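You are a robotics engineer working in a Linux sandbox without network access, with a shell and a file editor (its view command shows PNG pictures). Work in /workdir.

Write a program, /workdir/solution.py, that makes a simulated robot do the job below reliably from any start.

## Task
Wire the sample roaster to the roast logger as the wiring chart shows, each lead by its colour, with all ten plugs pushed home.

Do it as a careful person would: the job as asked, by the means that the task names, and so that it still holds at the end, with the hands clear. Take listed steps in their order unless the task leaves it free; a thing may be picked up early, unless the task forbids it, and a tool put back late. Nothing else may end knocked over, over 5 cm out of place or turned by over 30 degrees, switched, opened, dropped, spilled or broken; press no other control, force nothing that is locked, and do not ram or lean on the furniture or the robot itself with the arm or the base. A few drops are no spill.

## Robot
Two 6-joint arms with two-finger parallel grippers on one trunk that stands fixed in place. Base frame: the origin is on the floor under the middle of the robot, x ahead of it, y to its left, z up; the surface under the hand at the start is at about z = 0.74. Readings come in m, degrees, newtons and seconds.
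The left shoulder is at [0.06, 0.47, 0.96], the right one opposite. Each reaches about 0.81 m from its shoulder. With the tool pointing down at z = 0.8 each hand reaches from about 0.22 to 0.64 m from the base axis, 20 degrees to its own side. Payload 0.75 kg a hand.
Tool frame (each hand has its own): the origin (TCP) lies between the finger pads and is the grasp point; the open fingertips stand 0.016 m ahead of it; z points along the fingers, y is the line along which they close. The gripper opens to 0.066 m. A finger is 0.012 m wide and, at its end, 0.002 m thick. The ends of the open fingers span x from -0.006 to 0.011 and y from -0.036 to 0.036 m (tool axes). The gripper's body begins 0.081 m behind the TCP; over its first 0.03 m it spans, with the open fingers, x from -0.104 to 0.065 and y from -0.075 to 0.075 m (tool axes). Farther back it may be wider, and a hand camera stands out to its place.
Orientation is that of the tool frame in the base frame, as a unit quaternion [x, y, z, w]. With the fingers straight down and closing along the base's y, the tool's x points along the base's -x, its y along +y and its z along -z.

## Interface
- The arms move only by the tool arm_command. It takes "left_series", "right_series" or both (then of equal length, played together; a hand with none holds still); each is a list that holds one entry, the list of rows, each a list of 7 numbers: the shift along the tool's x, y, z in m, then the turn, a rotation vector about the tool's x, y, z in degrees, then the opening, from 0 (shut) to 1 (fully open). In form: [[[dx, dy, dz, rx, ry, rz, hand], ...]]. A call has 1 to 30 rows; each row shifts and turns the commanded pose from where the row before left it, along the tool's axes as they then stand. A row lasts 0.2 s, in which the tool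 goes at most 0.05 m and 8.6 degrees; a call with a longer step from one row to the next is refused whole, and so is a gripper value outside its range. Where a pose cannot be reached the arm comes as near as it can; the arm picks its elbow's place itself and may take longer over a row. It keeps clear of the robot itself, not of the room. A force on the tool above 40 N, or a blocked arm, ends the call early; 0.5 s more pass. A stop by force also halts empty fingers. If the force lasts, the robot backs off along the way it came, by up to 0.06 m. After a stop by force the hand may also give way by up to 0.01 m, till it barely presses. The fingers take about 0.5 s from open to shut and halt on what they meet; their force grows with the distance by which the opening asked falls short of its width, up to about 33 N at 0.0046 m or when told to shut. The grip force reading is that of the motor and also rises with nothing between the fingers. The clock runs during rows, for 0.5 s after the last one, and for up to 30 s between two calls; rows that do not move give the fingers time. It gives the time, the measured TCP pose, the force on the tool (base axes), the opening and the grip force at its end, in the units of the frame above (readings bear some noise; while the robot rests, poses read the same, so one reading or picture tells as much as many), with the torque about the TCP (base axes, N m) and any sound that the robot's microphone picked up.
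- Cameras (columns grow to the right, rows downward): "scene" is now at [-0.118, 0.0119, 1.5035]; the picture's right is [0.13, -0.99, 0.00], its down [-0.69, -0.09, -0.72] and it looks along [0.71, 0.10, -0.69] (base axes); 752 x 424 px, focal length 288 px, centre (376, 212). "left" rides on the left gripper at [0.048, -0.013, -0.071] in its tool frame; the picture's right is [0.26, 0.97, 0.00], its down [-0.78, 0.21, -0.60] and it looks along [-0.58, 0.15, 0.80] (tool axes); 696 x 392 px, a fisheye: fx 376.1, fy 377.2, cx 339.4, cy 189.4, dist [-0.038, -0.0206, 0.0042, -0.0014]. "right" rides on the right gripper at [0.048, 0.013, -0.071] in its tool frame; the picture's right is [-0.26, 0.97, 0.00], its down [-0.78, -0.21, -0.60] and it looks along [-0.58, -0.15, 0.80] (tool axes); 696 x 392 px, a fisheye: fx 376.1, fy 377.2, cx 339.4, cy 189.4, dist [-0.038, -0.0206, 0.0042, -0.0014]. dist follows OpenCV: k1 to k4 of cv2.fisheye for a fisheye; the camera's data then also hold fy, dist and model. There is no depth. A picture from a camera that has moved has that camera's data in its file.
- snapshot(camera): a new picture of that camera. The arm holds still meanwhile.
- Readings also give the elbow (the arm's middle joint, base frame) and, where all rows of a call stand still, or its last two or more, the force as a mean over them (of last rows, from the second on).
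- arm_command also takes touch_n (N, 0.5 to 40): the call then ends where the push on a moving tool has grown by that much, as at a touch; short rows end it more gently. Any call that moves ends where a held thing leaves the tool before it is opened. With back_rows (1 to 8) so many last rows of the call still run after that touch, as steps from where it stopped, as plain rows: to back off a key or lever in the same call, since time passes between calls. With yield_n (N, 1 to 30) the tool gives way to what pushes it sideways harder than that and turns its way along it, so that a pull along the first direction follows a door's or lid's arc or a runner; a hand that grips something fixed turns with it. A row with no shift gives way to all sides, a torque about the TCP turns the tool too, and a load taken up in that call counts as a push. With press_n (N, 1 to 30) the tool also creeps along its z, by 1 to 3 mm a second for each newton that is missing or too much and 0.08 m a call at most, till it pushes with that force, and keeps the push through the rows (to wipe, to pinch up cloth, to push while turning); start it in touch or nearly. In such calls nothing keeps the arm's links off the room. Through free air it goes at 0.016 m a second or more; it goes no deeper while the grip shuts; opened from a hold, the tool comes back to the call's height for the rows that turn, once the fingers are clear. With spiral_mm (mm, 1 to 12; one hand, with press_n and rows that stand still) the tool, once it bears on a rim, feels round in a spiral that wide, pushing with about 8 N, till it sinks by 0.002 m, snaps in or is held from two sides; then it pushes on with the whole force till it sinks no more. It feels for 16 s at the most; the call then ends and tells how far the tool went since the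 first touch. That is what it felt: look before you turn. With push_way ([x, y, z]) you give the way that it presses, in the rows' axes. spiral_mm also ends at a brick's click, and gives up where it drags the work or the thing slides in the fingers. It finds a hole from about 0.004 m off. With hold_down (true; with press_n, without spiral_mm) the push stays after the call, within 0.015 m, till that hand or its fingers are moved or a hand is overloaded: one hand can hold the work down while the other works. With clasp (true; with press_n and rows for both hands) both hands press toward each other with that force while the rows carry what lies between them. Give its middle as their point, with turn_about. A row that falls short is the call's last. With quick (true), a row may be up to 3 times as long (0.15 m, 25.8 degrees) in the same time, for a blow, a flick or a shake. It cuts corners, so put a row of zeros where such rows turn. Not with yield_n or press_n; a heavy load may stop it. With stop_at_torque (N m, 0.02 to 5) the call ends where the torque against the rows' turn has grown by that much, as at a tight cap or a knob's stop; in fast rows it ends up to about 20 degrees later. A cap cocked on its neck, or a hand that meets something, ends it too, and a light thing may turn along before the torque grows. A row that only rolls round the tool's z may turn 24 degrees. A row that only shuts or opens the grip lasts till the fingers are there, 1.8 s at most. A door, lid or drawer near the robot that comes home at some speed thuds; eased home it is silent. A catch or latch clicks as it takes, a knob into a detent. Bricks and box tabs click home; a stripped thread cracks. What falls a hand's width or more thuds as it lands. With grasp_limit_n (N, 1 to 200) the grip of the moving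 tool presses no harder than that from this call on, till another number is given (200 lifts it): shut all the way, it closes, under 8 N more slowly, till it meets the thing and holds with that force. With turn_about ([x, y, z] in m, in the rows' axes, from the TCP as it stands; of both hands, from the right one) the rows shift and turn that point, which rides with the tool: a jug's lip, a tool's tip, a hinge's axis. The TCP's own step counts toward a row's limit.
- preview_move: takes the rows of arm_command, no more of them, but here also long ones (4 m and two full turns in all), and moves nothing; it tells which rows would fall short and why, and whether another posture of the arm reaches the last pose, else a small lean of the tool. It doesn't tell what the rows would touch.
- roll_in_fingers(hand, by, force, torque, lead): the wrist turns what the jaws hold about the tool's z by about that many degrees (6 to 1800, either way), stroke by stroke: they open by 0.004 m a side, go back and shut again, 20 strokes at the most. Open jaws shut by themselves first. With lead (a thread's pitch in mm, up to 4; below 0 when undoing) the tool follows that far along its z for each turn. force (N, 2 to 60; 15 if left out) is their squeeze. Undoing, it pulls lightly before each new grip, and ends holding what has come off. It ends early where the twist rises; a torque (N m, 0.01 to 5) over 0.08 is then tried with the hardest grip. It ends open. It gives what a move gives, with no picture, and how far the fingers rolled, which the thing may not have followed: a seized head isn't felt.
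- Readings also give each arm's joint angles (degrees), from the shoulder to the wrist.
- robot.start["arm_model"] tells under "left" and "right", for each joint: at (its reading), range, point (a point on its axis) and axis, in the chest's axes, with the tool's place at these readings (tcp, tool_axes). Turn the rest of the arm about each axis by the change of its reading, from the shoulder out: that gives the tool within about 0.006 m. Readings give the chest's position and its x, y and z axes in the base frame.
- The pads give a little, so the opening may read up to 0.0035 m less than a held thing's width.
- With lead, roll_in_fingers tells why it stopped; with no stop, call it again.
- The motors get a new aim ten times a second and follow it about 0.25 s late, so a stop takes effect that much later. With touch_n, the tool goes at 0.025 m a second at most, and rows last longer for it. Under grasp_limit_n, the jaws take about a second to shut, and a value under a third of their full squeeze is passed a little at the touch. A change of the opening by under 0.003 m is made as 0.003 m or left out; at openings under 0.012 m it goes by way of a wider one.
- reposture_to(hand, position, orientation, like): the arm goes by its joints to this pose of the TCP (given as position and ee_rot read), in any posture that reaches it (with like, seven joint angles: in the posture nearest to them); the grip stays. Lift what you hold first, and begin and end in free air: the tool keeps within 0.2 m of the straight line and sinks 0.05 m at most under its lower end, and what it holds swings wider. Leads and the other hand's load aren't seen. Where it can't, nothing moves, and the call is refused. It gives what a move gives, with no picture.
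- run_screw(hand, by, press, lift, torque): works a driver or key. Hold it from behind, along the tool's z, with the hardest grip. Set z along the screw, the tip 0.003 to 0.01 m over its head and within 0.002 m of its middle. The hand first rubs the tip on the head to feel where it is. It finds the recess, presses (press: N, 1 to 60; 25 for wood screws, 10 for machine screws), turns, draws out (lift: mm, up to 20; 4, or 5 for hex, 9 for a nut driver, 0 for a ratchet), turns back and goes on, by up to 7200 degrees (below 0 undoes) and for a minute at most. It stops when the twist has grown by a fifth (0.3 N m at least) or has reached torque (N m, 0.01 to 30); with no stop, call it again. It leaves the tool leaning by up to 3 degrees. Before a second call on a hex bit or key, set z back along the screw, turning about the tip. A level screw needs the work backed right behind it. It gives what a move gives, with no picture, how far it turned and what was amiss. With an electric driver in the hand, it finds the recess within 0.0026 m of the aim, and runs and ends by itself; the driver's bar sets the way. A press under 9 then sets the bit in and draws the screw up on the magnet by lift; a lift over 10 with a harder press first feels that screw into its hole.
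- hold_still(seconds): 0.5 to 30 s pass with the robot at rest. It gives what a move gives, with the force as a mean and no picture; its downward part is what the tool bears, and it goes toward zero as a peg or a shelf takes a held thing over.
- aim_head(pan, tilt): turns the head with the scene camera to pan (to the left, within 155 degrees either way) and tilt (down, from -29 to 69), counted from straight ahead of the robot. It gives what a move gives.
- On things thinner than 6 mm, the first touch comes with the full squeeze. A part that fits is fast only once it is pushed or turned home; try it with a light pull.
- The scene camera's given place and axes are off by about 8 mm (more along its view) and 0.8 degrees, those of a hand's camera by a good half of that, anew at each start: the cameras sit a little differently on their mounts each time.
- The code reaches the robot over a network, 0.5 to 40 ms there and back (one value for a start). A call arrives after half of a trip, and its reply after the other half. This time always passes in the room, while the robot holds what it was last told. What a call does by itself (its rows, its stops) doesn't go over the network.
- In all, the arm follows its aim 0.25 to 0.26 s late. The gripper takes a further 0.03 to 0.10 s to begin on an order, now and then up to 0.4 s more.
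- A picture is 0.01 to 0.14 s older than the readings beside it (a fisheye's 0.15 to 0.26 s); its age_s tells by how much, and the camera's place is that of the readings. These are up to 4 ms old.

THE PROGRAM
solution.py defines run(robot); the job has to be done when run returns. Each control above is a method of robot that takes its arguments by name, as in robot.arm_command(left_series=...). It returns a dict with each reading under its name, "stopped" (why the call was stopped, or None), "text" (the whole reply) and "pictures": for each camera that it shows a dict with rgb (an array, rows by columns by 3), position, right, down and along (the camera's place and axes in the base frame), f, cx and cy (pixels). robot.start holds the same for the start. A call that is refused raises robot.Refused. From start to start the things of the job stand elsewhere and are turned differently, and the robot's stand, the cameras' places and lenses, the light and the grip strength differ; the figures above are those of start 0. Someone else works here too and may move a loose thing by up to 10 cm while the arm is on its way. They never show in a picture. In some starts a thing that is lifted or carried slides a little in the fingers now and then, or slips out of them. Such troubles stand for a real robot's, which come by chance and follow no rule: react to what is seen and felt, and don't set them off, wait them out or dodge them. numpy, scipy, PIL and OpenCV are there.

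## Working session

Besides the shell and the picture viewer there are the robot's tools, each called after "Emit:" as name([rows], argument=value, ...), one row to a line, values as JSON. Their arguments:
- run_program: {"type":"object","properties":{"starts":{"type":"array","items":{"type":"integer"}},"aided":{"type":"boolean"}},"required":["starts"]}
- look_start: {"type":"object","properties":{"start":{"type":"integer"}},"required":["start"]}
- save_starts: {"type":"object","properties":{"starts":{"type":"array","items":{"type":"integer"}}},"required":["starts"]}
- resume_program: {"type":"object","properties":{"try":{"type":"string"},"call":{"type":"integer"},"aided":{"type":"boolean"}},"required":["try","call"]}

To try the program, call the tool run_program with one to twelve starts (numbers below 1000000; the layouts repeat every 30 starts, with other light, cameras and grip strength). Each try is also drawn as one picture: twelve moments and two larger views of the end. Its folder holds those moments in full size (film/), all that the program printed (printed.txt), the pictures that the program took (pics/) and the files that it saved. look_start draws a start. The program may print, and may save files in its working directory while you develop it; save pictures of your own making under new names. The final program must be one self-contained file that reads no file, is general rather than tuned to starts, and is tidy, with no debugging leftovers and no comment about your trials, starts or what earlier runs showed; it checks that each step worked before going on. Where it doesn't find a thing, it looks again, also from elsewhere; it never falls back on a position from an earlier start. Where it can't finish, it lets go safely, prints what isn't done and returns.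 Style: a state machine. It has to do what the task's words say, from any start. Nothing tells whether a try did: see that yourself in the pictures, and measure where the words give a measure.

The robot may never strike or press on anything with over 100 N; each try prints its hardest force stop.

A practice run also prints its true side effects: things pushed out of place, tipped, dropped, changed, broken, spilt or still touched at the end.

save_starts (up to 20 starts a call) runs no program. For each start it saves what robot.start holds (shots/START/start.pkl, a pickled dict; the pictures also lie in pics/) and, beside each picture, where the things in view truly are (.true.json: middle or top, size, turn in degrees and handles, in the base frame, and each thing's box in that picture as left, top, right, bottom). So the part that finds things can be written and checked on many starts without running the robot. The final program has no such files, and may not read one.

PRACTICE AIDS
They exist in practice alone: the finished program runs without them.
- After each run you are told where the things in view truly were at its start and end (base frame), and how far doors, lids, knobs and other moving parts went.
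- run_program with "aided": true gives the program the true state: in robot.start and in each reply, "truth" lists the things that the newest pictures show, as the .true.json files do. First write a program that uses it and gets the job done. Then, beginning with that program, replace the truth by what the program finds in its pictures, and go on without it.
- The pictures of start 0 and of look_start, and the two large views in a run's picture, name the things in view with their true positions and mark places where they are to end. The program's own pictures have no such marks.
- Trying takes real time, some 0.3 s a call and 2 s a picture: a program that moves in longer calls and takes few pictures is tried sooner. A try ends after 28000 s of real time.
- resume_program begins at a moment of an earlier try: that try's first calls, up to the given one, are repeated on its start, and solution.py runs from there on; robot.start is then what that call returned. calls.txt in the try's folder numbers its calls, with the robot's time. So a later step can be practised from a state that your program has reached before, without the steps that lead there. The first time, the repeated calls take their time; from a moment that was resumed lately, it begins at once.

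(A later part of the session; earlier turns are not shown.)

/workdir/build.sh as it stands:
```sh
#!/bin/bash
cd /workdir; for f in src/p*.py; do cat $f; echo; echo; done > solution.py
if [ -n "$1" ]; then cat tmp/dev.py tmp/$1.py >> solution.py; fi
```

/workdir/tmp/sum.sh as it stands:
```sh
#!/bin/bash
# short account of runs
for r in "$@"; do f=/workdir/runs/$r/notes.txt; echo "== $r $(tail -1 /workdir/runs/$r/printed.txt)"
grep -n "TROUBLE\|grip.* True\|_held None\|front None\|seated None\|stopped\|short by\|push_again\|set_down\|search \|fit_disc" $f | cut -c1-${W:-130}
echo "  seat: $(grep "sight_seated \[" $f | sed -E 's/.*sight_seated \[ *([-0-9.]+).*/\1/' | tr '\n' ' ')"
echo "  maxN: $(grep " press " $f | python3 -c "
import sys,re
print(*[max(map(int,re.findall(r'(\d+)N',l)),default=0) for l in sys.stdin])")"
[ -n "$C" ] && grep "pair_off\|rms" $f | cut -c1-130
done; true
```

Emit:
run_program(starts=[1000,1001,1002,1003,1004,1005,1006,1007,1008,1009,1010,1011])

```text
start 1000: the program ran to its end; ended at 1511 s after 1264 calls; force stops 9, the hardest at 40 N; side effects: none; picture: runs/050_start1000/film.png
truly, at the start (base frame, m): yellow lead middle [0.292, 0.069, 0.743]; yellow plug middle [0.319, 0.371, 0.747], turned -6.0 degrees; yellow plug middle [0.261, -0.232, 0.747], turned -14.0 degrees; green lead middle [0.395, 0.03, 0.744]; green plug middle [0.424, 0.315, 0.747], turned 23.0 degrees; green plug middle [0.338, -0.259, 0.747], turned -9.0 degrees; white lead middle [0.464, 0.006, 0.743]; white plug middle [0.503, 0.306, 0.747], turned -7.0 degrees; white plug middle [0.425, -0.295, 0.747], turned -7.0 degrees; blue lead middle [0.25, 0.136, 0.743]; blue plug middle [0.243, 0.437, 0.747], turned 2.0 degrees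; blue plug middle [0.256, -0.165, 0.747], turned 0.0 degrees; red lead middle [0.394, 0.102, 0.743]; red plug middle [0.381, 0.399, 0.747], turned 3.0 degrees; red plug middle [0.406, -0.195, 0.747], turned -2.0 degrees
truly, at the end (base frame, m): yellow lead middle [0.393, 0.208, 0.759]; yellow plug middle [0.524, 0.395, 0.785], turned -90.0 degrees; yellow plug middle [0.524, 0.035, 0.785], turned 90.0 degrees; green lead middle [0.394, 0.168, 0.759]; green plug middle [0.524, 0.345, 0.785], turned -90.0 degrees; green plug middle [0.524, -0.015, 0.785], turned 90.0 degrees; white lead middle [0.388, 0.154, 0.756]; white plug middle [0.524, 0.295, 0.785], turned -90.0 degrees; white plug middle [0.524, 0.085, 0.785], turned 90.0 degrees; blue lead middle [0.392, 0.071, 0.761]; blue plug middle [0.522, 0.245, 0.785], turned -90.0 degrees; blue plug middle [0.522, -0.115, 0.785], turned 89.0 degrees; red lead middle [0.38, 0.064, 0.756]; red plug middle [0.522, 0.195, 0.785], turned -90.0 degrees; red plug middle [0.522, -0.065, 0.785], turned 90.0 degrees; new ring burr middle [0.376, -0.45, 0.751], turned -90.0 degrees
All ten plugs are home.

start 1001: the program ran to its end; ended at 1052 s after 812 calls; force stops 1, the hardest at 40 N; side effects: none; picture: runs/050_start1001/film.png
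truly, at the start (base frame, m): yellow lead middle [0.431, 0.04, 0.743]; yellow plug middle [0.437, 0.342, 0.747], turned 3.0 degrees; yellow plug middle [0.396, -0.261, 0.747], turned -8.0 degrees; green lead middle [0.474, 0.125, 0.743]; green plug middle [0.493, 0.427, 0.747], turned -4.0 degrees; green plug middle [0.455, -0.178, 0.747], turned -4.0 degrees; white lead middle [0.316, 0.135, 0.743]; white plug middle [0.324, 0.438, 0.747], turned -2.0 degrees; white plug middle [0.308, -0.168, 0.747], turned -2.0 degrees; blue lead middle [0.341, 0.212, 0.743]; blue plug middle [0.348, 0.512, 0.747], turned -2.0 degrees; blue plug middle [0.332, -0.089, 0.747], turned -2.0 degrees; red lead middle [0.417, 0.224, 0.743]; red plug middle [0.426, 0.523, 0.747], turned -1.0 degrees; red plug middle [0.379, -0.073, 0.747], turned -15.0 degrees
truly, at the end (base frame, m): yellow lead middle [0.393, 0.21, 0.758]; yellow plug middle [0.524, 0.395, 0.785], turned -90.0 degrees; yellow plug middle [0.524, 0.035, 0.785], turned 89.0 degrees; green lead middle [0.396, 0.154, 0.756]; green plug middle [0.524, 0.345, 0.785], turned -90.0 degrees; green plug middle [0.524, -0.015, 0.785], turned 90.0 degrees; white lead middle [0.375, 0.174, 0.759]; white plug middle [0.524, 0.295, 0.785], turned -90.0 degrees; white plug middle [0.524, 0.085, 0.785], turned 90.0 degrees; blue lead middle [0.393, 0.076, 0.762]; blue plug middle [0.522, 0.245, 0.785], turned -90.0 degrees; blue plug middle [0.522, -0.115, 0.785], turned 90.0 degrees; red lead middle [0.38, 0.056, 0.757]; red plug middle [0.522, 0.195, 0.785], turned -90.0 degrees; red plug middle [0.522, -0.065, 0.785], turned 90.0 degrees; new ring burr middle [0.376, -0.45, 0.751], turned -90.0 degrees
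All ten plugs are home.

start 1002: the program ran to its end; ended at 852 s after 689 calls; force stops 0; side effects: none; picture: runs/050_start1002/film.png
truly, at the start (base frame, m): yellow lead middle [0.299, -0.053, 0.743]; yellow plug middle [0.233, 0.243, 0.747], turned 17.0 degrees; yellow plug middle [0.36, -0.35, 0.747], turned 11.0 degrees; green lead middle [0.501, -0.01, 0.744]; green plug middle [0.511, 0.292, 0.747], turned -2.0 degrees; green plug middle [0.478, -0.311, 0.747], turned -1.0 degrees; white lead middle [0.416, 0.111, 0.743]; white plug middle [0.416, 0.414, 0.747], turned 0.0 degrees; white plug middle [0.417, -0.191, 0.747], turned 0.0 degrees; blue lead middle [0.264, 0.022, 0.743]; blue plug middle [0.245, 0.322, 0.747], turned 7.0 degrees; blue plug middle [0.283, -0.278, 0.747], turned 4.0 degrees; red lead middle [0.484, -0.09, 0.743]; red plug middle [0.465, 0.209, 0.747], turned 2.0 degrees; red plug middle [0.502, -0.39, 0.747], turned 1.0 degrees
truly, at the end (base frame, m): yellow lead middle [0.392, 0.113, 0.762]; yellow plug middle [0.524, 0.295, 0.785], turned -90.0 degrees; yellow plug middle [0.524, -0.065, 0.785], turned 90.0 degrees; green lead middle [0.397, 0.073, 0.756]; green plug middle [0.524, 0.245, 0.785], turned -90.0 degrees; green plug middle [0.524, -0.115, 0.785], turned 90.0 degrees; white lead middle [0.374, 0.099, 0.757]; white plug middle [0.524, 0.195, 0.785], turned -90.0 degrees; white plug middle [0.524, -0.015, 0.785], turned 90.0 degrees; blue lead middle [0.392, -0.024, 0.76]; blue plug middle [0.522, 0.145, 0.785], turned -90.0 degrees; blue plug middle [0.522, -0.215, 0.785], turned 89.0 degrees; red lead middle [0.382, -0.063, 0.757]; red plug middle [0.522, 0.095, 0.785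], turned -90.0 degrees; red plug middle [0.522, -0.165, 0.785], turned 90.0 degrees; new ring burr middle [0.376, -0.55, 0.751], turned -90.0 degrees
All ten plugs are home.

start 1003: the program ran to its end; ended at 837 s after 659 calls; force stops 0; side effects: none; picture: runs/050_start1003/film.png
truly, at the start (base frame, m): yellow lead middle [0.302, -0.051, 0.743]; yellow plug middle [0.281, 0.252, 0.747], turned 4.0 degrees; yellow plug middle [0.323, -0.353, 0.747], turned 4.0 degrees; green lead middle [0.499, 0.127, 0.743]; green plug middle [0.547, 0.426, 0.747], turned -9.0 degrees; green plug middle [0.449, -0.171, 0.747], turned -12.0 degrees; white lead middle [0.462, -0.077, 0.743]; white plug middle [0.457, 0.226, 0.747], turned 1.0 degrees; white plug middle [0.464, -0.379, 0.747], turned 1.0 degrees; blue lead middle [0.279, 0.074, 0.744]; blue plug middle [0.329, 0.358, 0.747], turned -4.0 degrees; blue plug middle [0.271, -0.2, 0.747], turned 30.0 degrees; red lead middle [0.372, -0.035, 0.743]; red plug middle [0.333, 0.263, 0.747], turned 7.0 degrees; red plug middle [0.411, -0.333, 0.747], turned 7.0 degrees
truly, at the end (base frame, m): yellow lead middle [0.392, 0.113, 0.76]; yellow plug middle [0.524, 0.295, 0.785], turned -90.0 degrees; yellow plug middle [0.524, -0.065, 0.785], turned 90.0 degrees; green lead middle [0.398, 0.087, 0.756]; green plug middle [0.524, 0.245, 0.785], turned -90.0 degrees; green plug middle [0.524, -0.115, 0.785], turned 90.0 degrees; white lead middle [0.412, 0.053, 0.758]; white plug middle [0.524, 0.195, 0.785], turned -90.0 degrees; white plug middle [0.524, -0.015, 0.785], turned 90.0 degrees; blue lead middle [0.392, -0.03, 0.761]; blue plug middle [0.522, 0.145, 0.785], turned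 -90.0 degrees; blue plug middle [0.522, -0.215, 0.785], turned 90.0 degrees; red lead middle [0.379, -0.044, 0.756]; red plug middle [0.522, 0.095, 0.785], turned -90.0 degrees; red plug middle [0.522, -0.165, 0.785], turned 90.0 degrees; new ring burr middle [0.376, -0.55, 0.751], turned -90.0 degrees
All ten plugs are home.

start 1004: the program ran to its end; ended at 942 s after 721 calls; force stops 1, the hardest at 40 N; side effects: none; picture: runs/050_start1004/film.png
truly, at the start (base frame, m): yellow lead middle [0.406, 0.047, 0.744]; yellow plug middle [0.374, 0.347, 0.747], turned -1.0 degrees; yellow plug middle [0.446, -0.253, 0.747], turned 7.0 degrees; green lead middle [0.457, 0.133, 0.743]; green plug middle [0.457, 0.418, 0.747], turned 27.0 degrees; green plug middle [0.472, -0.153, 0.747], turned 22.0 degrees; white lead middle [0.443, 0.22, 0.744]; white plug middle [0.415, 0.521, 0.747], turned 5.0 degrees; white plug middle [0.471, -0.081, 0.747], turned 6.0 degrees; blue lead middle [0.343, 0.23, 0.743]; blue plug middle [0.316, 0.53, 0.747], turned 5.0 degrees; blue plug middle [0.369, -0.07, 0.747], turned 5.0 degrees; red lead middle [0.38, 0.107, 0.743]; red plug middle [0.392, 0.405, 0.747], turned 7.0 degrees; red plug middle [0.344, -0.192, 0.747], turned -8.0 degrees
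truly, at the end (base frame, m): yellow lead middle [0.393, 0.214, 0.757]; yellow plug middle [0.524, 0.395, 0.785], turned -90.0 degrees; yellow plug middle [0.524, 0.035, 0.785], turned 89.0 degrees; green lead middle [0.448, 0.144, 0.756]; green plug middle [0.524, 0.345, 0.785], turned -90.0 degrees; green plug middle [0.524, -0.015, 0.785], turned 90.0 degrees; white lead middle [0.423, 0.215, 0.759]; white plug middle [0.524, 0.295, 0.785], turned -90.0 degrees; white plug middle [0.524, 0.085, 0.785], turned 90.0 degrees; blue lead middle [0.392, 0.07, 0.759]; blue plug middle [0.522, 0.245, 0.785], turned -90.0 degrees; blue plug middle [0.522, -0.114, 0.785], turned 89.0 degrees; red lead middle [0.417, 0.047, 0.757]; red plug middle [0.522, 0.195, 0.785], turned -90.0 degrees; red plug middle [0.522, -0.065, 0.785], turned 90.0 degrees; new ring burr middle [0.376, -0.45, 0.751], turned -90.0 degrees
All ten plugs are home.

start 1005: the program ran to its end; ended at 1010 s after 820 calls; force stops 1, the hardest at 40 N; side effects: none; picture: runs/050_start1005/film.png
truly, at the start (base frame, m): yellow lead middle [0.383, 0.107, 0.743]; yellow plug middle [0.437, 0.404, 0.747], turned -6.0 degrees; yellow plug middle [0.327, -0.19, 0.747], turned -11.0 degrees; green lead middle [0.512, 0.046, 0.743]; green plug middle [0.543, 0.347, 0.747], turned -11.0 degrees; green plug middle [0.485, -0.255, 0.747], turned -4.0 degrees; white lead middle [0.477, -0.042, 0.743]; white plug middle [0.477, 0.261, 0.747], turned 0.0 degrees; white plug middle [0.479, -0.344, 0.747], turned 7.0 degrees; blue lead middle [0.272, 0.099, 0.743]; blue plug middle [0.305, 0.398, 0.747], turned -6.0 degrees; blue plug middle [0.239, -0.2, 0.747], turned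 -6.0 degrees; red lead middle [0.384, -0.044, 0.743]; red plug middle [0.402, 0.257, 0.747], turned -1.0 degrees; red plug middle [0.363, -0.344, 0.747], turned -4.0 degrees
truly, at the end (base frame, m): yellow lead middle [0.392, 0.067, 0.76]; yellow plug middle [0.524, 0.245, 0.785], turned -90.0 degrees; yellow plug middle [0.524, -0.115, 0.785], turned 90.0 degrees; green lead middle [0.401, 0.04, 0.757]; green plug middle [0.524, 0.195, 0.785], turned -90.0 degrees; green plug middle [0.524, -0.165, 0.785], turned 90.0 degrees; white lead middle [0.377, 0.015, 0.756]; white plug middle [0.524, 0.145, 0.785], turned -90.0 degrees; white plug middle [0.524, -0.065, 0.785], turned 90.0 degrees; blue lead middle [0.392, -0.082, 0.76]; blue plug middle [0.522, 0.095, 0.785], turned -90.0 degrees; blue plug middle [0.522, -0.266, 0.785], turned 92.0 degrees; red lead middle [0.43, -0.072, 0.757]; red plug middle [0.522, 0.045, 0.785], turned -90.0 degrees; red plug middle [0.522, -0.215, 0.785], turned -81.0 degrees; new ring burr middle [0.376, -0.6, 0.751], turned -90.0 degrees
All ten plugs are home.

start 1006: the program ran to its end; ended at 1101 s after 876 calls; force stops 0; side effects: none; picture: runs/050_start1006/film.png
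truly, at the start (base frame, m): yellow lead middle [0.381, 0.114, 0.743]; yellow plug middle [0.393, 0.417, 0.747], turned -2.0 degrees; yellow plug middle [0.369, -0.188, 0.747], turned -2.0 degrees; green lead middle [0.474, -0.065, 0.743]; green plug middle [0.453, 0.237, 0.747], turned 4.0 degrees; green plug middle [0.495, -0.367, 0.747], turned 4.0 degrees; white lead middle [0.477, 0.15, 0.743]; white plug middle [0.46, 0.453, 0.747], turned 3.0 degrees; white plug middle [0.495, -0.152, 0.747], turned 3.0 degrees; blue lead middle [0.25, -0.021, 0.743]; blue plug middle [0.242, 0.279, 0.747], turned 2.0 degrees; blue plug middle [0.259, -0.322, 0.747], turned 2.0 degrees; red lead middle [0.345, -0.039, 0.743]; red plug middle [0.378, 0.26, 0.747], turned -6.0 degrees; red plug middle [0.312, -0.338, 0.747], turned -6.0 degrees
truly, at the end (base frame, m): yellow lead middle [0.402, 0.103, 0.758]; yellow plug middle [0.524, 0.295, 0.785], turned 90.0 degrees; yellow plug middle [0.524, -0.065, 0.785], turned 90.0 degrees; green lead middle [0.399, 0.058, 0.756]; green plug middle [0.524, 0.245, 0.785], turned -90.0 degrees; green plug middle [0.524, -0.115, 0.785], turned 90.0 degrees; white lead middle [0.439, 0.145, 0.767]; white plug middle [0.524, 0.195, 0.785], turned -91.0 degrees; white plug middle [0.524, -0.015, 0.785], turned 90.0 degrees; blue lead middle [0.392, -0.03, 0.76]; blue plug middle [0.522, 0.145, 0.785], turned -91.0 degrees; blue plug middle [0.522, -0.215, 0.785], turned 89.0 degrees; red lead middle [0.378, -0.035, 0.757]; red plug middle [0.521, 0.096, 0.785], turned -93.0 degrees; red plug middle [0.522, -0.165, 0.785], turned 90.0 degrees; new ring burr middle [0.376, -0.55, 0.751], turned -90.0 degrees
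All ten plugs are home.

start 1007: the program ran to its end; ended at 1020 s after 778 calls; force stops 1, the hardest at 40 N; side effects: none; picture: runs/050_start1007/film.png
truly, at the start (base frame, m): yellow lead middle [0.307, -0.031, 0.744]; yellow plug middle [0.311, 0.272, 0.747], turned 0.0 degrees; yellow plug middle [0.3, -0.333, 0.747], turned -1.0 degrees; green lead middle [0.516, -0.074, 0.743]; green plug middle [0.502, 0.229, 0.747], turned 3.0 degrees; green plug middle [0.53, -0.376, 0.747], turned 3.0 degrees; white lead middle [0.411, -0.043, 0.743]; white plug middle [0.354, 0.252, 0.747], turned 8.0 degrees; white plug middle [0.453, -0.34, 0.747], turned 8.0 degrees; blue lead middle [0.3, 0.095, 0.743]; blue plug middle [0.348, 0.39, 0.747], turned -7.0 degrees; blue plug middle [0.246, -0.199, 0.747], turned -10.0 degrees; red lead middle [0.378, 0.014, 0.744]; red plug middle [0.376, 0.307, 0.747], turned 1.0 degrees; red plug middle [0.411, -0.279, 0.747], turned 2.0 degrees
truly, at the end (base frame, m): yellow lead middle [0.394, 0.059, 0.759]; yellow plug middle [0.524, 0.245, 0.785], turned -90.0 degrees; yellow plug middle [0.524, -0.115, 0.785], turned 90.0 degrees; green lead middle [0.481, -0.014, 0.754]; green plug middle [0.524, 0.195, 0.785], turned -90.0 degrees; green plug middle [0.524, -0.165, 0.785], turned 90.0 degrees; white lead middle [0.398, -0.014, 0.757]; white plug middle [0.524, 0.145, 0.785], turned -90.0 degrees; white plug middle [0.524, -0.065, 0.785], turned 91.0 degrees; blue lead middle [0.393, -0.068, 0.759]; blue plug middle [0.522, 0.095, 0.785], turned -90.0 degrees; blue plug middle [0.522, -0.265, 0.785], turned 89.0 degrees; red lead middle [0.39, -0.078, 0.757]; red plug middle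 [0.522, 0.046, 0.785], turned -91.0 degrees; red plug middle [0.522, -0.215, 0.785], turned 90.0 degrees; new ring burr middle [0.376, -0.6, 0.751], turned -90.0 degrees
grasp: something is in the way of the fingers
All ten plugs are home.

start 1008: the program ran to its end; ended at 994 s after 752 calls; force stops 0; side effects: none; picture: runs/050_start1008/film.png
truly, at the start (base frame, m): yellow lead middle [0.315, 0.081, 0.743]; yellow plug middle [0.315, 0.384, 0.747], turned 0.0 degrees; yellow plug middle [0.315, -0.222, 0.747], turned 0.0 degrees; green lead middle [0.521, -0.058, 0.743]; green plug middle [0.527, 0.244, 0.747], turned -3.0 degrees; green plug middle [0.539, -0.36, 0.747], turned 12.0 degrees; white lead middle [0.473, 0.026, 0.743]; white plug middle [0.513, 0.326, 0.747], turned -8.0 degrees; white plug middle [0.434, -0.275, 0.747], turned -7.0 degrees; blue lead middle [0.253, -0.042, 0.743]; blue plug middle [0.253, 0.259, 0.747], turned 0.0 degrees; blue plug middle [0.254, -0.343, 0.747], turned 0.0 degrees; red lead middle [0.391, -0.098, 0.743]; red plug middle [0.387, 0.202, 0.747], turned 1.0 degrees; red plug middle [0.394, -0.399, 0.747], turned 1.0 degrees
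truly, at the end (base frame, m): yellow lead middle [0.391, 0.108, 0.759]; yellow plug middle [0.524, 0.295, 0.785], turned -90.0 degrees; yellow plug middle [0.524, -0.065, 0.785], turned 90.0 degrees; green lead middle [0.467, 0.047, 0.755]; green plug middle [0.524, 0.245, 0.785], turned -90.0 degrees; green plug middle [0.524, -0.115, 0.785], turned -90.0 degrees; white lead middle [0.374, 0.1, 0.757]; white plug middle [0.524, 0.195, 0.785], turned -90.0 degrees; white plug middle [0.524, -0.015, 0.785], turned 90.0 degrees; blue lead middle [0.391, -0.032, 0.76]; blue plug middle [0.522, 0.145, 0.785], turned -90.0 degrees; blue plug middle [0.522, -0.215, 0.785], turned 89.0 degrees; red lead middle [0.383, -0.064, 0.757]; red plug middle [0.522, 0.095, 0.785], turned -90.0 degrees; red plug middle [0.522, -0.165, 0.785], turned 90.0 degrees; new ring burr middle [0.376, -0.55, 0.751], turned -90.0 degrees
All ten plugs are home.

start 1009: the program ran to its end; ended at 992 s after 784 calls; force stops 0; side effects: none; picture: runs/050_start1009/film.png
truly, at the start (base frame, m): yellow lead middle [0.308, 0.01, 0.743]; yellow plug middle [0.315, 0.313, 0.747], turned -1.0 degrees; yellow plug middle [0.301, -0.293, 0.747], turned -1.0 degrees; green lead middle [0.462, 0.107, 0.743]; green plug middle [0.433, 0.409, 0.747], turned 6.0 degrees; green plug middle [0.492, -0.194, 0.747], turned 6.0 degrees; white lead middle [0.419, -0.093, 0.743]; white plug middle [0.361, 0.205, 0.747], turned 12.0 degrees; white plug middle [0.481, -0.389, 0.747], turned 19.0 degrees; blue lead middle [0.249, 0.027, 0.743]; blue plug middle [0.258, 0.328, 0.747], turned -2.0 degrees; blue plug middle [0.239, -0.273, 0.747], turned -2.0 degrees; red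 lead middle [0.446, -0.018, 0.743]; red plug middle [0.417, 0.282, 0.747], turned 5.0 degrees; red plug middle [0.476, -0.317, 0.747], turned 7.0 degrees
truly, at the end (base frame, m): yellow lead middle [0.392, 0.112, 0.76]; yellow plug middle [0.524, 0.295, 0.785], turned -90.0 degrees; yellow plug middle [0.524, -0.065, 0.785], turned 90.0 degrees; green lead middle [0.406, 0.096, 0.757]; green plug middle [0.524, 0.245, 0.785], turned -90.0 degrees; green plug middle [0.524, -0.115, 0.785], turned 90.0 degrees; white lead middle [0.401, 0.028, 0.759]; white plug middle [0.524, 0.195, 0.785], turned -90.0 degrees; white plug middle [0.524, -0.015, 0.785], turned 90.0 degrees; blue lead middle [0.392, -0.027, 0.761]; blue plug middle [0.522, 0.145, 0.785], turned -90.0 degrees; blue plug middle [0.522, -0.215, 0.785], turned 90.0 degrees; red lead middle [0.395, -0.055, 0.757]; red plug middle [0.522, 0.095, 0.785], turned -90.0 degrees; red plug middle [0.522, -0.165, 0.785], turned 90.0 degrees; new ring burr middle [0.376, -0.55, 0.751], turned -90.0 degrees
grasp: something is in the way of the fingers
All ten plugs are home.

start 1010: the program ran to its end; ended at 974 s after 766 calls; force stops 1, the hardest at 40 N; side effects: none; picture: runs/050_start1010/film.png
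truly, at the start (base frame, m): yellow lead middle [0.311, -0.026, 0.743]; yellow plug middle [0.323, 0.277, 0.747], turned -2.0 degrees; yellow plug middle [0.299, -0.329, 0.747], turned -2.0 degrees; green lead middle [0.445, -0.051, 0.743]; green plug middle [0.484, 0.249, 0.747], turned -7.0 degrees; green plug middle [0.406, -0.352, 0.747], turned -7.0 degrees; white lead middle [0.356, 0.016, 0.743]; white plug middle [0.354, 0.319, 0.747], turned 0.0 degrees; white plug middle [0.358, -0.287, 0.747], turned 0.0 degrees; blue lead middle [0.259, -0.006, 0.743]; blue plug middle [0.253, 0.295, 0.747], turned 1.0 degrees; blue plug middle [0.266, -0.306, 0.747], turned 1.0 degrees; red lead middle [0.431, 0.113, 0.743]; red plug middle [0.475, 0.41, 0.747], turned -8.0 degrees; red plug middle [0.387, -0.184, 0.747], turned -8.0 degrees
truly, at the end (base frame, m): yellow lead middle [0.395, 0.097, 0.759]; yellow plug middle [0.524, 0.295, 0.785], turned -89.0 degrees; yellow plug middle [0.524, -0.065, 0.785], turned 90.0 degrees; green lead middle [0.398, 0.063, 0.755]; green plug middle [0.524, 0.245, 0.785], turned -90.0 degrees; green plug middle [0.524, -0.115, 0.785], turned 90.0 degrees; white lead middle [0.396, 0.043, 0.759]; white plug middle [0.524, 0.195, 0.785], turned -89.0 degrees; white plug middle [0.524, -0.015, 0.785], turned 91.0 degrees; blue lead middle [0.391, -0.03, 0.761]; blue plug middle [0.521, 0.145, 0.785], turned -89.0 degrees; blue plug middle [0.522, -0.215, 0.785], turned 90.0 degrees; red lead middle [0.391, 0.006, 0.76]; red plug middle [0.522, 0.095, 0.785], turned -90.0 degrees; red plug middle [0.522, -0.165, 0.785], turned 90.0 degrees; new ring burr middle [0.376, -0.55, 0.751], turned -90.0 degrees
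All ten plugs are home.

start 1011: the program ran to its end; ended at 1039 s after 783 calls; force stops 0; side effects: none; picture: runs/050_start1011/film.png
truly, at the start (base frame, m): yellow lead middle [0.327, -0.077, 0.743]; yellow plug middle [0.288, 0.223, 0.747], turned 7.0 degrees; yellow plug middle [0.365, -0.378, 0.747], turned 7.0 degrees; green lead middle [0.517, -0.031, 0.743]; green plug middle [0.5, 0.272, 0.747], turned 3.0 degrees; green plug middle [0.535, -0.333, 0.747], turned 5.0 degrees; white lead middle [0.418, 0.106, 0.744]; white plug middle [0.476, 0.399, 0.747], turned -3.0 degrees; white plug middle [0.366, -0.191, 0.747], turned -11.0 degrees; blue lead middle [0.252, -0.023, 0.743]; blue plug middle [0.249, 0.277, 0.747], turned 1.0 degrees; blue plug middle [0.255, -0.324, 0.747], turned 1.0 degrees; red lead middle [0.473, 0.132, 0.743]; red plug middle [0.425, 0.424, 0.747], turned -3.0 degrees; red plug middle [0.497, -0.162, 0.747], turned 7.0 degrees
truly, at the end (base frame, m): yellow lead middle [0.392, 0.115, 0.757]; yellow plug middle [0.524, 0.295, 0.785], turned -90.0 degrees; yellow plug middle [0.524, -0.065, 0.785], turned 89.0 degrees; green lead middle [0.477, 0.036, 0.757]; green plug middle [0.524, 0.245, 0.785], turned -90.0 degrees; green plug middle [0.524, -0.115, 0.785], turned 91.0 degrees; white lead middle [0.468, 0.021, 0.755]; white plug middle [0.524, 0.195, 0.785], turned -90.0 degrees; white plug middle [0.524, -0.015, 0.785], turned 90.0 degrees; blue lead middle [0.393, -0.026, 0.76]; blue plug middle [0.522, 0.145, 0.785], turned -90.0 degrees; blue plug middle [0.522, -0.215, 0.785], turned 90.0 degrees; red lead middle [0.456, 0.027, 0.76]; red plug middle [0.522, 0.095, 0.785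], turned -90.0 degrees; red plug middle [0.521, -0.165, 0.786], turned -91.0 degrees; new ring burr middle [0.376, -0.55, 0.751], turned -90.0 degrees
All ten plugs are home.
```

```bash
cd /workdir && ls runs/050_start1000 runs/050_start1000/pics | head -30; ls runs/050_start1000/pics | wc -l; grep -v "arm_command$" runs/050_start1000/calls.txt | awk '{printf "%s:%s ", $1, substr($4,1,4)} END{print ""}' | cut -c1-3000; grep -v "arm_command$\|snapshot$" runs/050_start1000/calls.txt | head -20
```

```text
runs/050_start1000:
calls.txt
film
film.png
pics
printed.txt
solution.py

runs/050_start1000/pics:
000_left.json
000_left.png
000_right.json
000_right.png
000_scene.json
000_scene.png
005_scene.json
005_scene.png
007_left.json
007_left.png
010_left.json
010_left.png
012_left.json
012_left.png
015_left.json
015_left.png
017_left.json
017_left.png
020_left.json
020_left.png
022_left.json
306
3:aim_ 4:snap 6:snap 8:snap 10:snap 12:snap 14:snap 16:snap 18:snap 21:snap 23:snap 25:snap 27:snap 29:snap 31:snap 33:snap 36:snap 38:snap 41:snap 43:snap 45:snap 47:snap 50:snap 52:snap 54:snap 56:snap 58:snap 60:snap 71:snap 73:snap 88:snap 111:snap 113:snap 115:snap 117:snap 130:snap 132:snap 148:snap 172:snap 174:snap 176:snap 178:snap 191:snap 208:snap 210:snap 212:snap 225:snap 227:snap 243:snap 272:snap 287:snap 302:snap 325:snap 339:snap 354:snap 376:snap 390:snap 405:snap 428:snap 442:snap 457:snap 480:snap 495:snap 510:snap 533:snap 547:snap 562:snap 584:snap 598:snap 612:snap 637:snap 654:snap 669:snap 693:snap 707:snap 722:snap 747:snap 749:snap 751:snap 753:snap 765:snap 767:snap 782:snap 806:snap 808:snap 810:snap 812:snap 825:snap 827:snap 841:snap 867:snap 869:snap 871:snap 873:snap 886:snap 903:snap 905:snap 907:snap 920:snap 922:snap 937:snap 958:snap 960:snap 962:snap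 964:snap 977:snap 979:snap 994:snap 1019:snap 1021:snap 1023:snap 1025:snap 1038:snap 1040:snap 1054:snap 1080:snap 1082:snap 1084:snap 1086:snap 1099:snap 1101:snap 1116:snap 1139:snap 1141:snap 1143:snap 1145:snap 1157:snap 1159:snap 1173:snap 1197:snap 1200:snap 1202:snap 1223:snap 1225:snap 1227:snap 1229:snap 1231:snap 1234:snap 1236:snap 1238:snap 1241:snap 1243:snap 1245:snap 1247:snap 1249:snap 1251:snap 1253:snap 1256:snap 1258:snap 1260:snap 1263:snap 
3 6.3 s aim_head
```

View /workdir/runs/050_start1000/film.png

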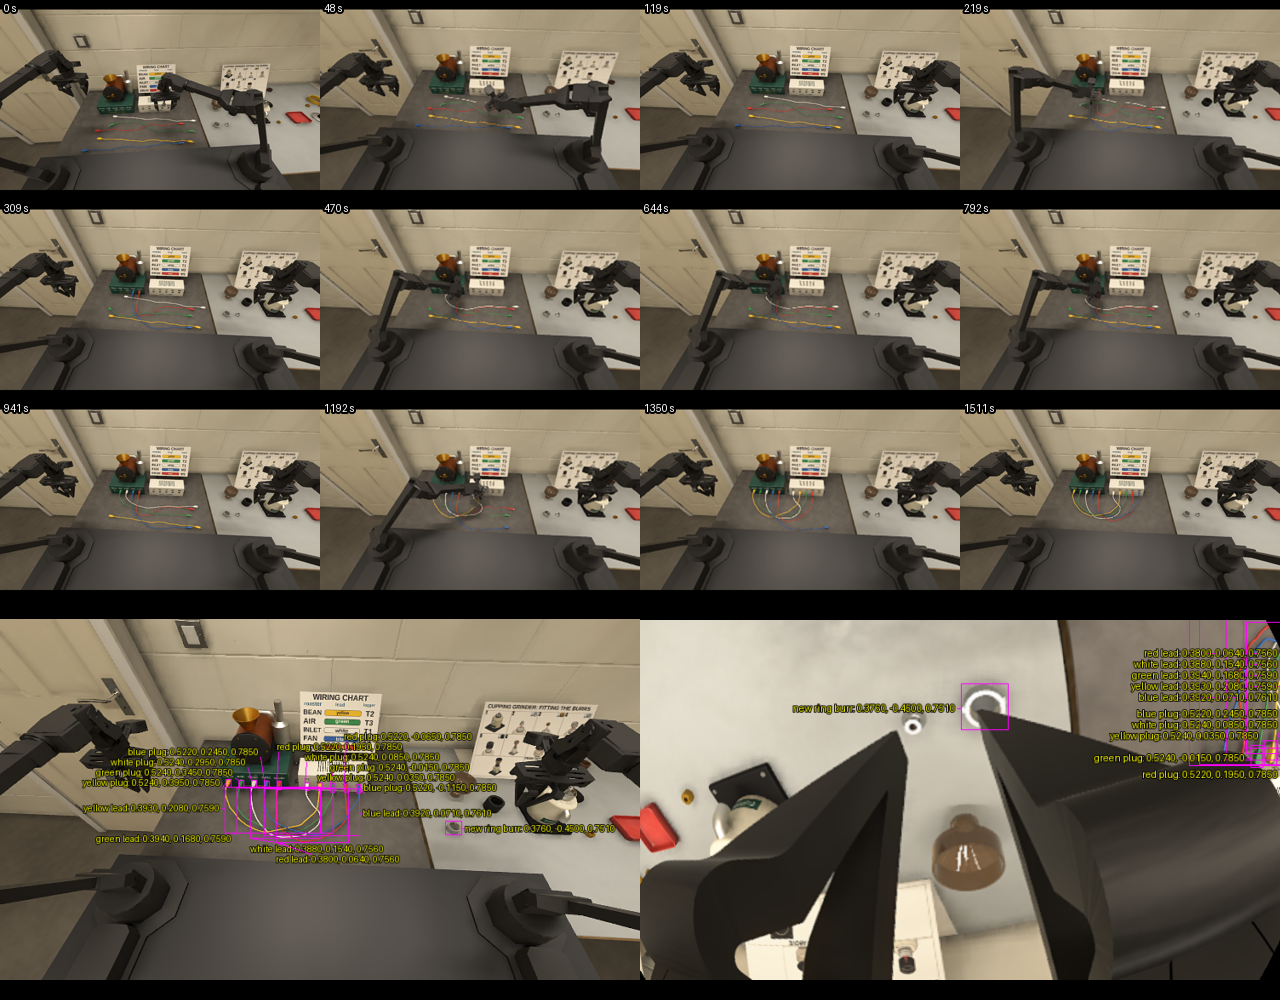

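```bash
cd /workdir && ./build.sh full
```

```text
(no output)
```

Emit:
run_program(starts=[1000,1006])

```text
start 1000: the program ran to its end; ended at 1416 s after 1156 calls; force stops 8, the hardest at 40 N; side effects: none; picture: runs/051_start1000/film.png
truly, at the start (base frame, m): yellow lead middle [0.292, 0.069, 0.743]; yellow plug middle [0.319, 0.371, 0.747], turned -6.0 degrees; yellow plug middle [0.261, -0.232, 0.747], turned -14.0 degrees; green lead middle [0.395, 0.03, 0.744]; green plug middle [0.424, 0.315, 0.747], turned 23.0 degrees; green plug middle [0.338, -0.259, 0.747], turned -9.0 degrees; white lead middle [0.464, 0.006, 0.743]; white plug middle [0.503, 0.306, 0.747], turned -7.0 degrees; white plug middle [0.425, -0.295, 0.747], turned -7.0 degrees; blue lead middle [0.25, 0.136, 0.743]; blue plug middle [0.243, 0.437, 0.747], turned 2.0 degrees; blue plug middle [0.256, -0.165, 0.747], turned 0.0 degrees; red lead middle [0.394, 0.102, 0.743]; red plug middle [0.381, 0.399, 0.747], turned 3.0 degrees; red plug middle [0.406, -0.195, 0.747], turned -2.0 degrees
truly, at the end (base frame, m): yellow lead middle [0.392, 0.213, 0.759]; yellow plug middle [0.524, 0.395, 0.785], turned -90.0 degrees; yellow plug middle [0.524, 0.035, 0.785], turned 90.0 degrees; green lead middle [0.396, 0.161, 0.758]; green plug middle [0.524, 0.345, 0.785], turned -90.0 degrees; green plug middle [0.524, -0.015, 0.785], turned 90.0 degrees; white lead middle [0.415, 0.168, 0.763]; white plug middle [0.524, 0.295, 0.785], turned -90.0 degrees; white plug middle [0.524, 0.085, 0.785], turned 90.0 degrees; blue lead middle [0.391, 0.07, 0.761]; blue plug middle [0.522, 0.245, 0.785], turned -89.0 degrees; blue plug middle [0.522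, -0.115, 0.785], turned 90.0 degrees; red lead middle [0.382, 0.082, 0.757]; red plug middle [0.522, 0.195, 0.785], turned -90.0 degrees; red plug middle [0.522, -0.065, 0.785], turned 90.0 degrees; new ring burr middle [0.376, -0.45, 0.751], turned -90.0 degrees
All ten plugs are home.
{'pecks': 17, 'snaps': 10, 'relays': 2, 'troubles': 0, 'again': 8}

start 1006: the program ran to its end; ended at 1489 s after 1305 calls; force stops 1, the hardest at 40 N; side effects: none; picture: runs/051_start1006/film.png
truly, at the start (base frame, m): yellow lead middle [0.381, 0.114, 0.743]; yellow plug middle [0.393, 0.417, 0.747], turned -2.0 degrees; yellow plug middle [0.369, -0.188, 0.747], turned -2.0 degrees; green lead middle [0.474, -0.065, 0.743]; green plug middle [0.453, 0.237, 0.747], turned 4.0 degrees; green plug middle [0.495, -0.367, 0.747], turned 4.0 degrees; white lead middle [0.477, 0.15, 0.743]; white plug middle [0.46, 0.453, 0.747], turned 3.0 degrees; white plug middle [0.495, -0.152, 0.747], turned 3.0 degrees; blue lead middle [0.25, -0.021, 0.743]; blue plug middle [0.242, 0.279, 0.747], turned 2.0 degrees; blue plug middle [0.259, -0.322, 0.747], turned 2.0 degrees; red lead middle [0.345, -0.039, 0.743]; red plug middle [0.378, 0.26, 0.747], turned -6.0 degrees; red plug middle [0.312, -0.338, 0.747], turned -6.0 degrees
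truly, at the end (base frame, m): yellow lead middle [0.394, 0.12, 0.758]; yellow plug middle [0.524, 0.295, 0.785], turned -90.0 degrees; yellow plug middle [0.524, -0.065, 0.785], turned 90.0 degrees; green lead middle [0.407, 0.052, 0.756]; green plug middle [0.524, 0.245, 0.785], turned -90.0 degrees; green plug middle [0.524, -0.115, 0.785], turned 90.0 degrees; white lead middle [0.373, 0.1, 0.758]; white plug middle [0.524, 0.195, 0.785], turned -90.0 degrees; white plug middle [0.523, -0.015, 0.785], turned 90.0 degrees; blue lead middle [0.392, -0.032, 0.761]; blue plug middle [0.522, 0.145, 0.785], turned -89.0 degrees; blue plug middle [0.522, -0.215, 0.785], turned 89.0 degrees; red lead middle [0.38, -0.048, 0.757]; red plug middle [0.522, 0.095, 0.785], turned -90.0 degrees; red plug middle [0.522, -0.165, 0.785], turned 90.0 degrees; new ring burr middle [0.376, -0.55, 0.751], turned -90.0 degrees
All ten plugs are home.
{'pecks': 30, 'snaps': 10, 'relays': 1, 'troubles': 0, 'again': 0}
```

```bash
cd /workdir && cp tmp/solution_v9.py solution.py; W=170 tmp/sum.sh 051_start1000 051_start1006
```

```text
== 051_start1000 {'pecks': 17, 'snaps': 10, 'relays': 2, 'troubles': 0, 'again': 8}
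64:    grip left True 32 -6 0.025 0.0 0.0 0
70:188 set_down the green plug for socket 2 of the roaster
91:      TEXT 258 ['stopped in row 2 (left hand): the force on the tool passed its limit at 40 N (the readings are from after the ']
97:263 push_again the white plug for socket 3 of the roaster
108:      TEXT 311 ['stopped in row 2 (left hand): the force on the tool passed its limit at 40 N (the readings are from after the ']
114:316 push_again the white plug for socket 3 of the roaster
125:      TEXT 366 ['stopped in row 2 (left hand): the force on the tool passed its limit at 40 N (the readings are from after the ']
131:371 push_again the white plug for socket 3 of the roaster
142:      TEXT 419 ['stopped in row 2 (left hand): the force on the tool passed its limit at 40 N (the readings are from after the ']
148:424 push_again the white plug for socket 3 of the roaster
159:      TEXT 471 ['stopped in row 2 (left hand): the force on the tool passed its limit at 40 N (the readings are from after the ']
165:476 push_again the white plug for socket 3 of the roaster
176:      TEXT 525 ['stopped in row 2 (left hand): the force on the tool passed its limit at 40 N (the readings are from after the ']
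182:530 push_again the white plug for socket 3 of the roaster
193:      TEXT 577 ['stopped in row 2 (left hand): the force on the tool passed its limit at 40 N (the readings are from after the ']
199:582 push_again the white plug for socket 3 of the roaster
210:      TEXT 632 ['heard: snap', 'stopped in row 2 (left hand): the force on the tool passed its limit at 40 N (the readings are from after the ']
269:    grip right True 32 0 0.025 0.0 0.0 0
275:777 set_down the white plug for socket 1 of the logger
440:1113 push_again the white plug for socket 3 of the roaster
  seat: -13.4 -14.5 -19.2 -20.1 -20.1 -20.2 -20.6 -19.8 -21.4 -14. -14.1 -13.1 -13.8 -14. -13.6 -13.5 -13. -13.9 -14.7 -14.3 -13.6 -13.6 -13.7 -13.1 -12.8 -12.9 -14.8 -14.1 -14.1 -14.5 -14.2 -13.6 -14. -13.8 -13.1 -13.5 -13.1 -13.6 
  maxN: 28 20 32 37 39 32 30 35 34 35 0 25 28 25 34 34 34 28 32
== 051_start1006 {'pecks': 30, 'snaps': 10, 'relays': 1, 'troubles': 0, 'again': 0}
22:     sight_held None #24 0.21 0.21 0.32 0.32 0.26 0.26
25:     sight_held None #25 0.24 0.24 0.26 0.26 0.28 0.28
30:     sight_held None #26 0.24 0.14 0.25 0.21 0.29 0.11
33:     sight_held None #27 0.31 0.31 0.26 0.26 0.24 0.24
38:     sight_held None #28 0.22 0.18 0.25 0.21 0.27 0.15
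41:     sight_held None #29 0.25 0.25 0.25 0.25 0.25 0.25
46:     sight_held None #30 0.22 0.23 0.23 0.22 0.28 0.13
49:     sight_held None #31 0.32 0.32 0.22 0.22 0.23 0.23
54:     sight_held None #32 0.25 0.28 0.28 0.21 0.23 0.12
57:     sight_held None #33 0.29 0.29 0.28 0.28 0.25 0.25
62:     sight_held None #34 0.25 0.23 0.30 0.20 0.23 0.14
65:     sight_held None #35 0.31 0.31 0.23 0.23 0.25 0.25
70:     sight_held None #36 0.25 0.22 0.25 0.24 0.29 0.16
73:     sight_held None #37 0.34 0.34 0.23 0.23 0.25 0.25
78:     sight_held None #38 0.22 0.28 0.25 0.27 0.14 0.25
81:     sight_held None #39 0.34 0.34 0.26 0.26 0.28 0.28
86:     sight_held None #40 0.25 0.21 0.25 0.24 0.23 0.14
89:     sight_held None #41 0.35 0.35 0.26 0.26 0.28 0.28
94:     sight_held None #42 0.18 0.26 0.25 0.25 0.30 0.13
97:     sight_held None #43 0.34 0.34 0.26 0.26 0.28 0.28
102:     sight_held None #44 0.32 0.25 0.25 0.23 0.30 0.15
105:     sight_held None #45 0.28 0.28 0.30 0.30 0.16 0.16
110:     sight_held None #46 0.25 0.23 0.28 0.20 0.26 0.12
113:     sight_held None #47 0.35 0.35 0.30 0.30 0.29 0.29
118:     sight_held None #48 0.23 0.31 0.25 0.23 0.27 0.17
121:     sight_held None #49 0.35 0.35 0.27 0.27 0.27 0.27
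126:     sight_held None #50 0.30 0.36 0.25 0.27 0.29 0.19
129:     sight_held None #51 0.34 0.34 0.29 0.29 0.31 0.31
134:     sight_held None #52 0.24 0.24 0.26 0.31 0.28 0.26
137:     sight_held None #53 0.35 0.35 0.24 0.24 0.25 0.25
142:     sight_held None #54 0.28 0.28 0.24 0.31 0.27 0.29
145:     sight_held None #55 0.31 0.31 0.26 0.26 0.25 0.25
150:     sight_held None #56 0.31 0.31 0.28 0.33 0.29 0.26
153:     sight_held None #57 0.29 0.29 0.27 0.27 0.25 0.25
158:     sight_held None #58 0.25 0.25 0.28 0.32 0.29 0.29
161:     sight_held None #59 0.29 0.29 0.25 0.25 0.25 0.25
166:     sight_held None #60 0.16 0.16 0.27 0.28 0.27 0.28
169:     sight_held None #61 0.33 0.33 0.30 0.30 0.28 0.28
174:     sight_held None #62 0.28 0.34 0.25 0.27 0.29 0.25
175:623 set_down the red plug for socket 5 of the roaster
316:      TEXT 991 ['stopped in row 2 (right hand): the force on the tool passed its limit at 40 N (the readings are from after the']
452:     sight_front None #140 0.00
  seat: -13.5 -13.7 -14.1 -13.7 -14.3 -14.3 -13.4 -13.4 -13.3 -13.1 -13.8 -14.5 -14.6 -14. -14.3 -18.5 -14.4 -13.2 -13.2 -13.5 -13.3 
  maxN: 25 36 27 27 25 28 27 30 31 27 23
```

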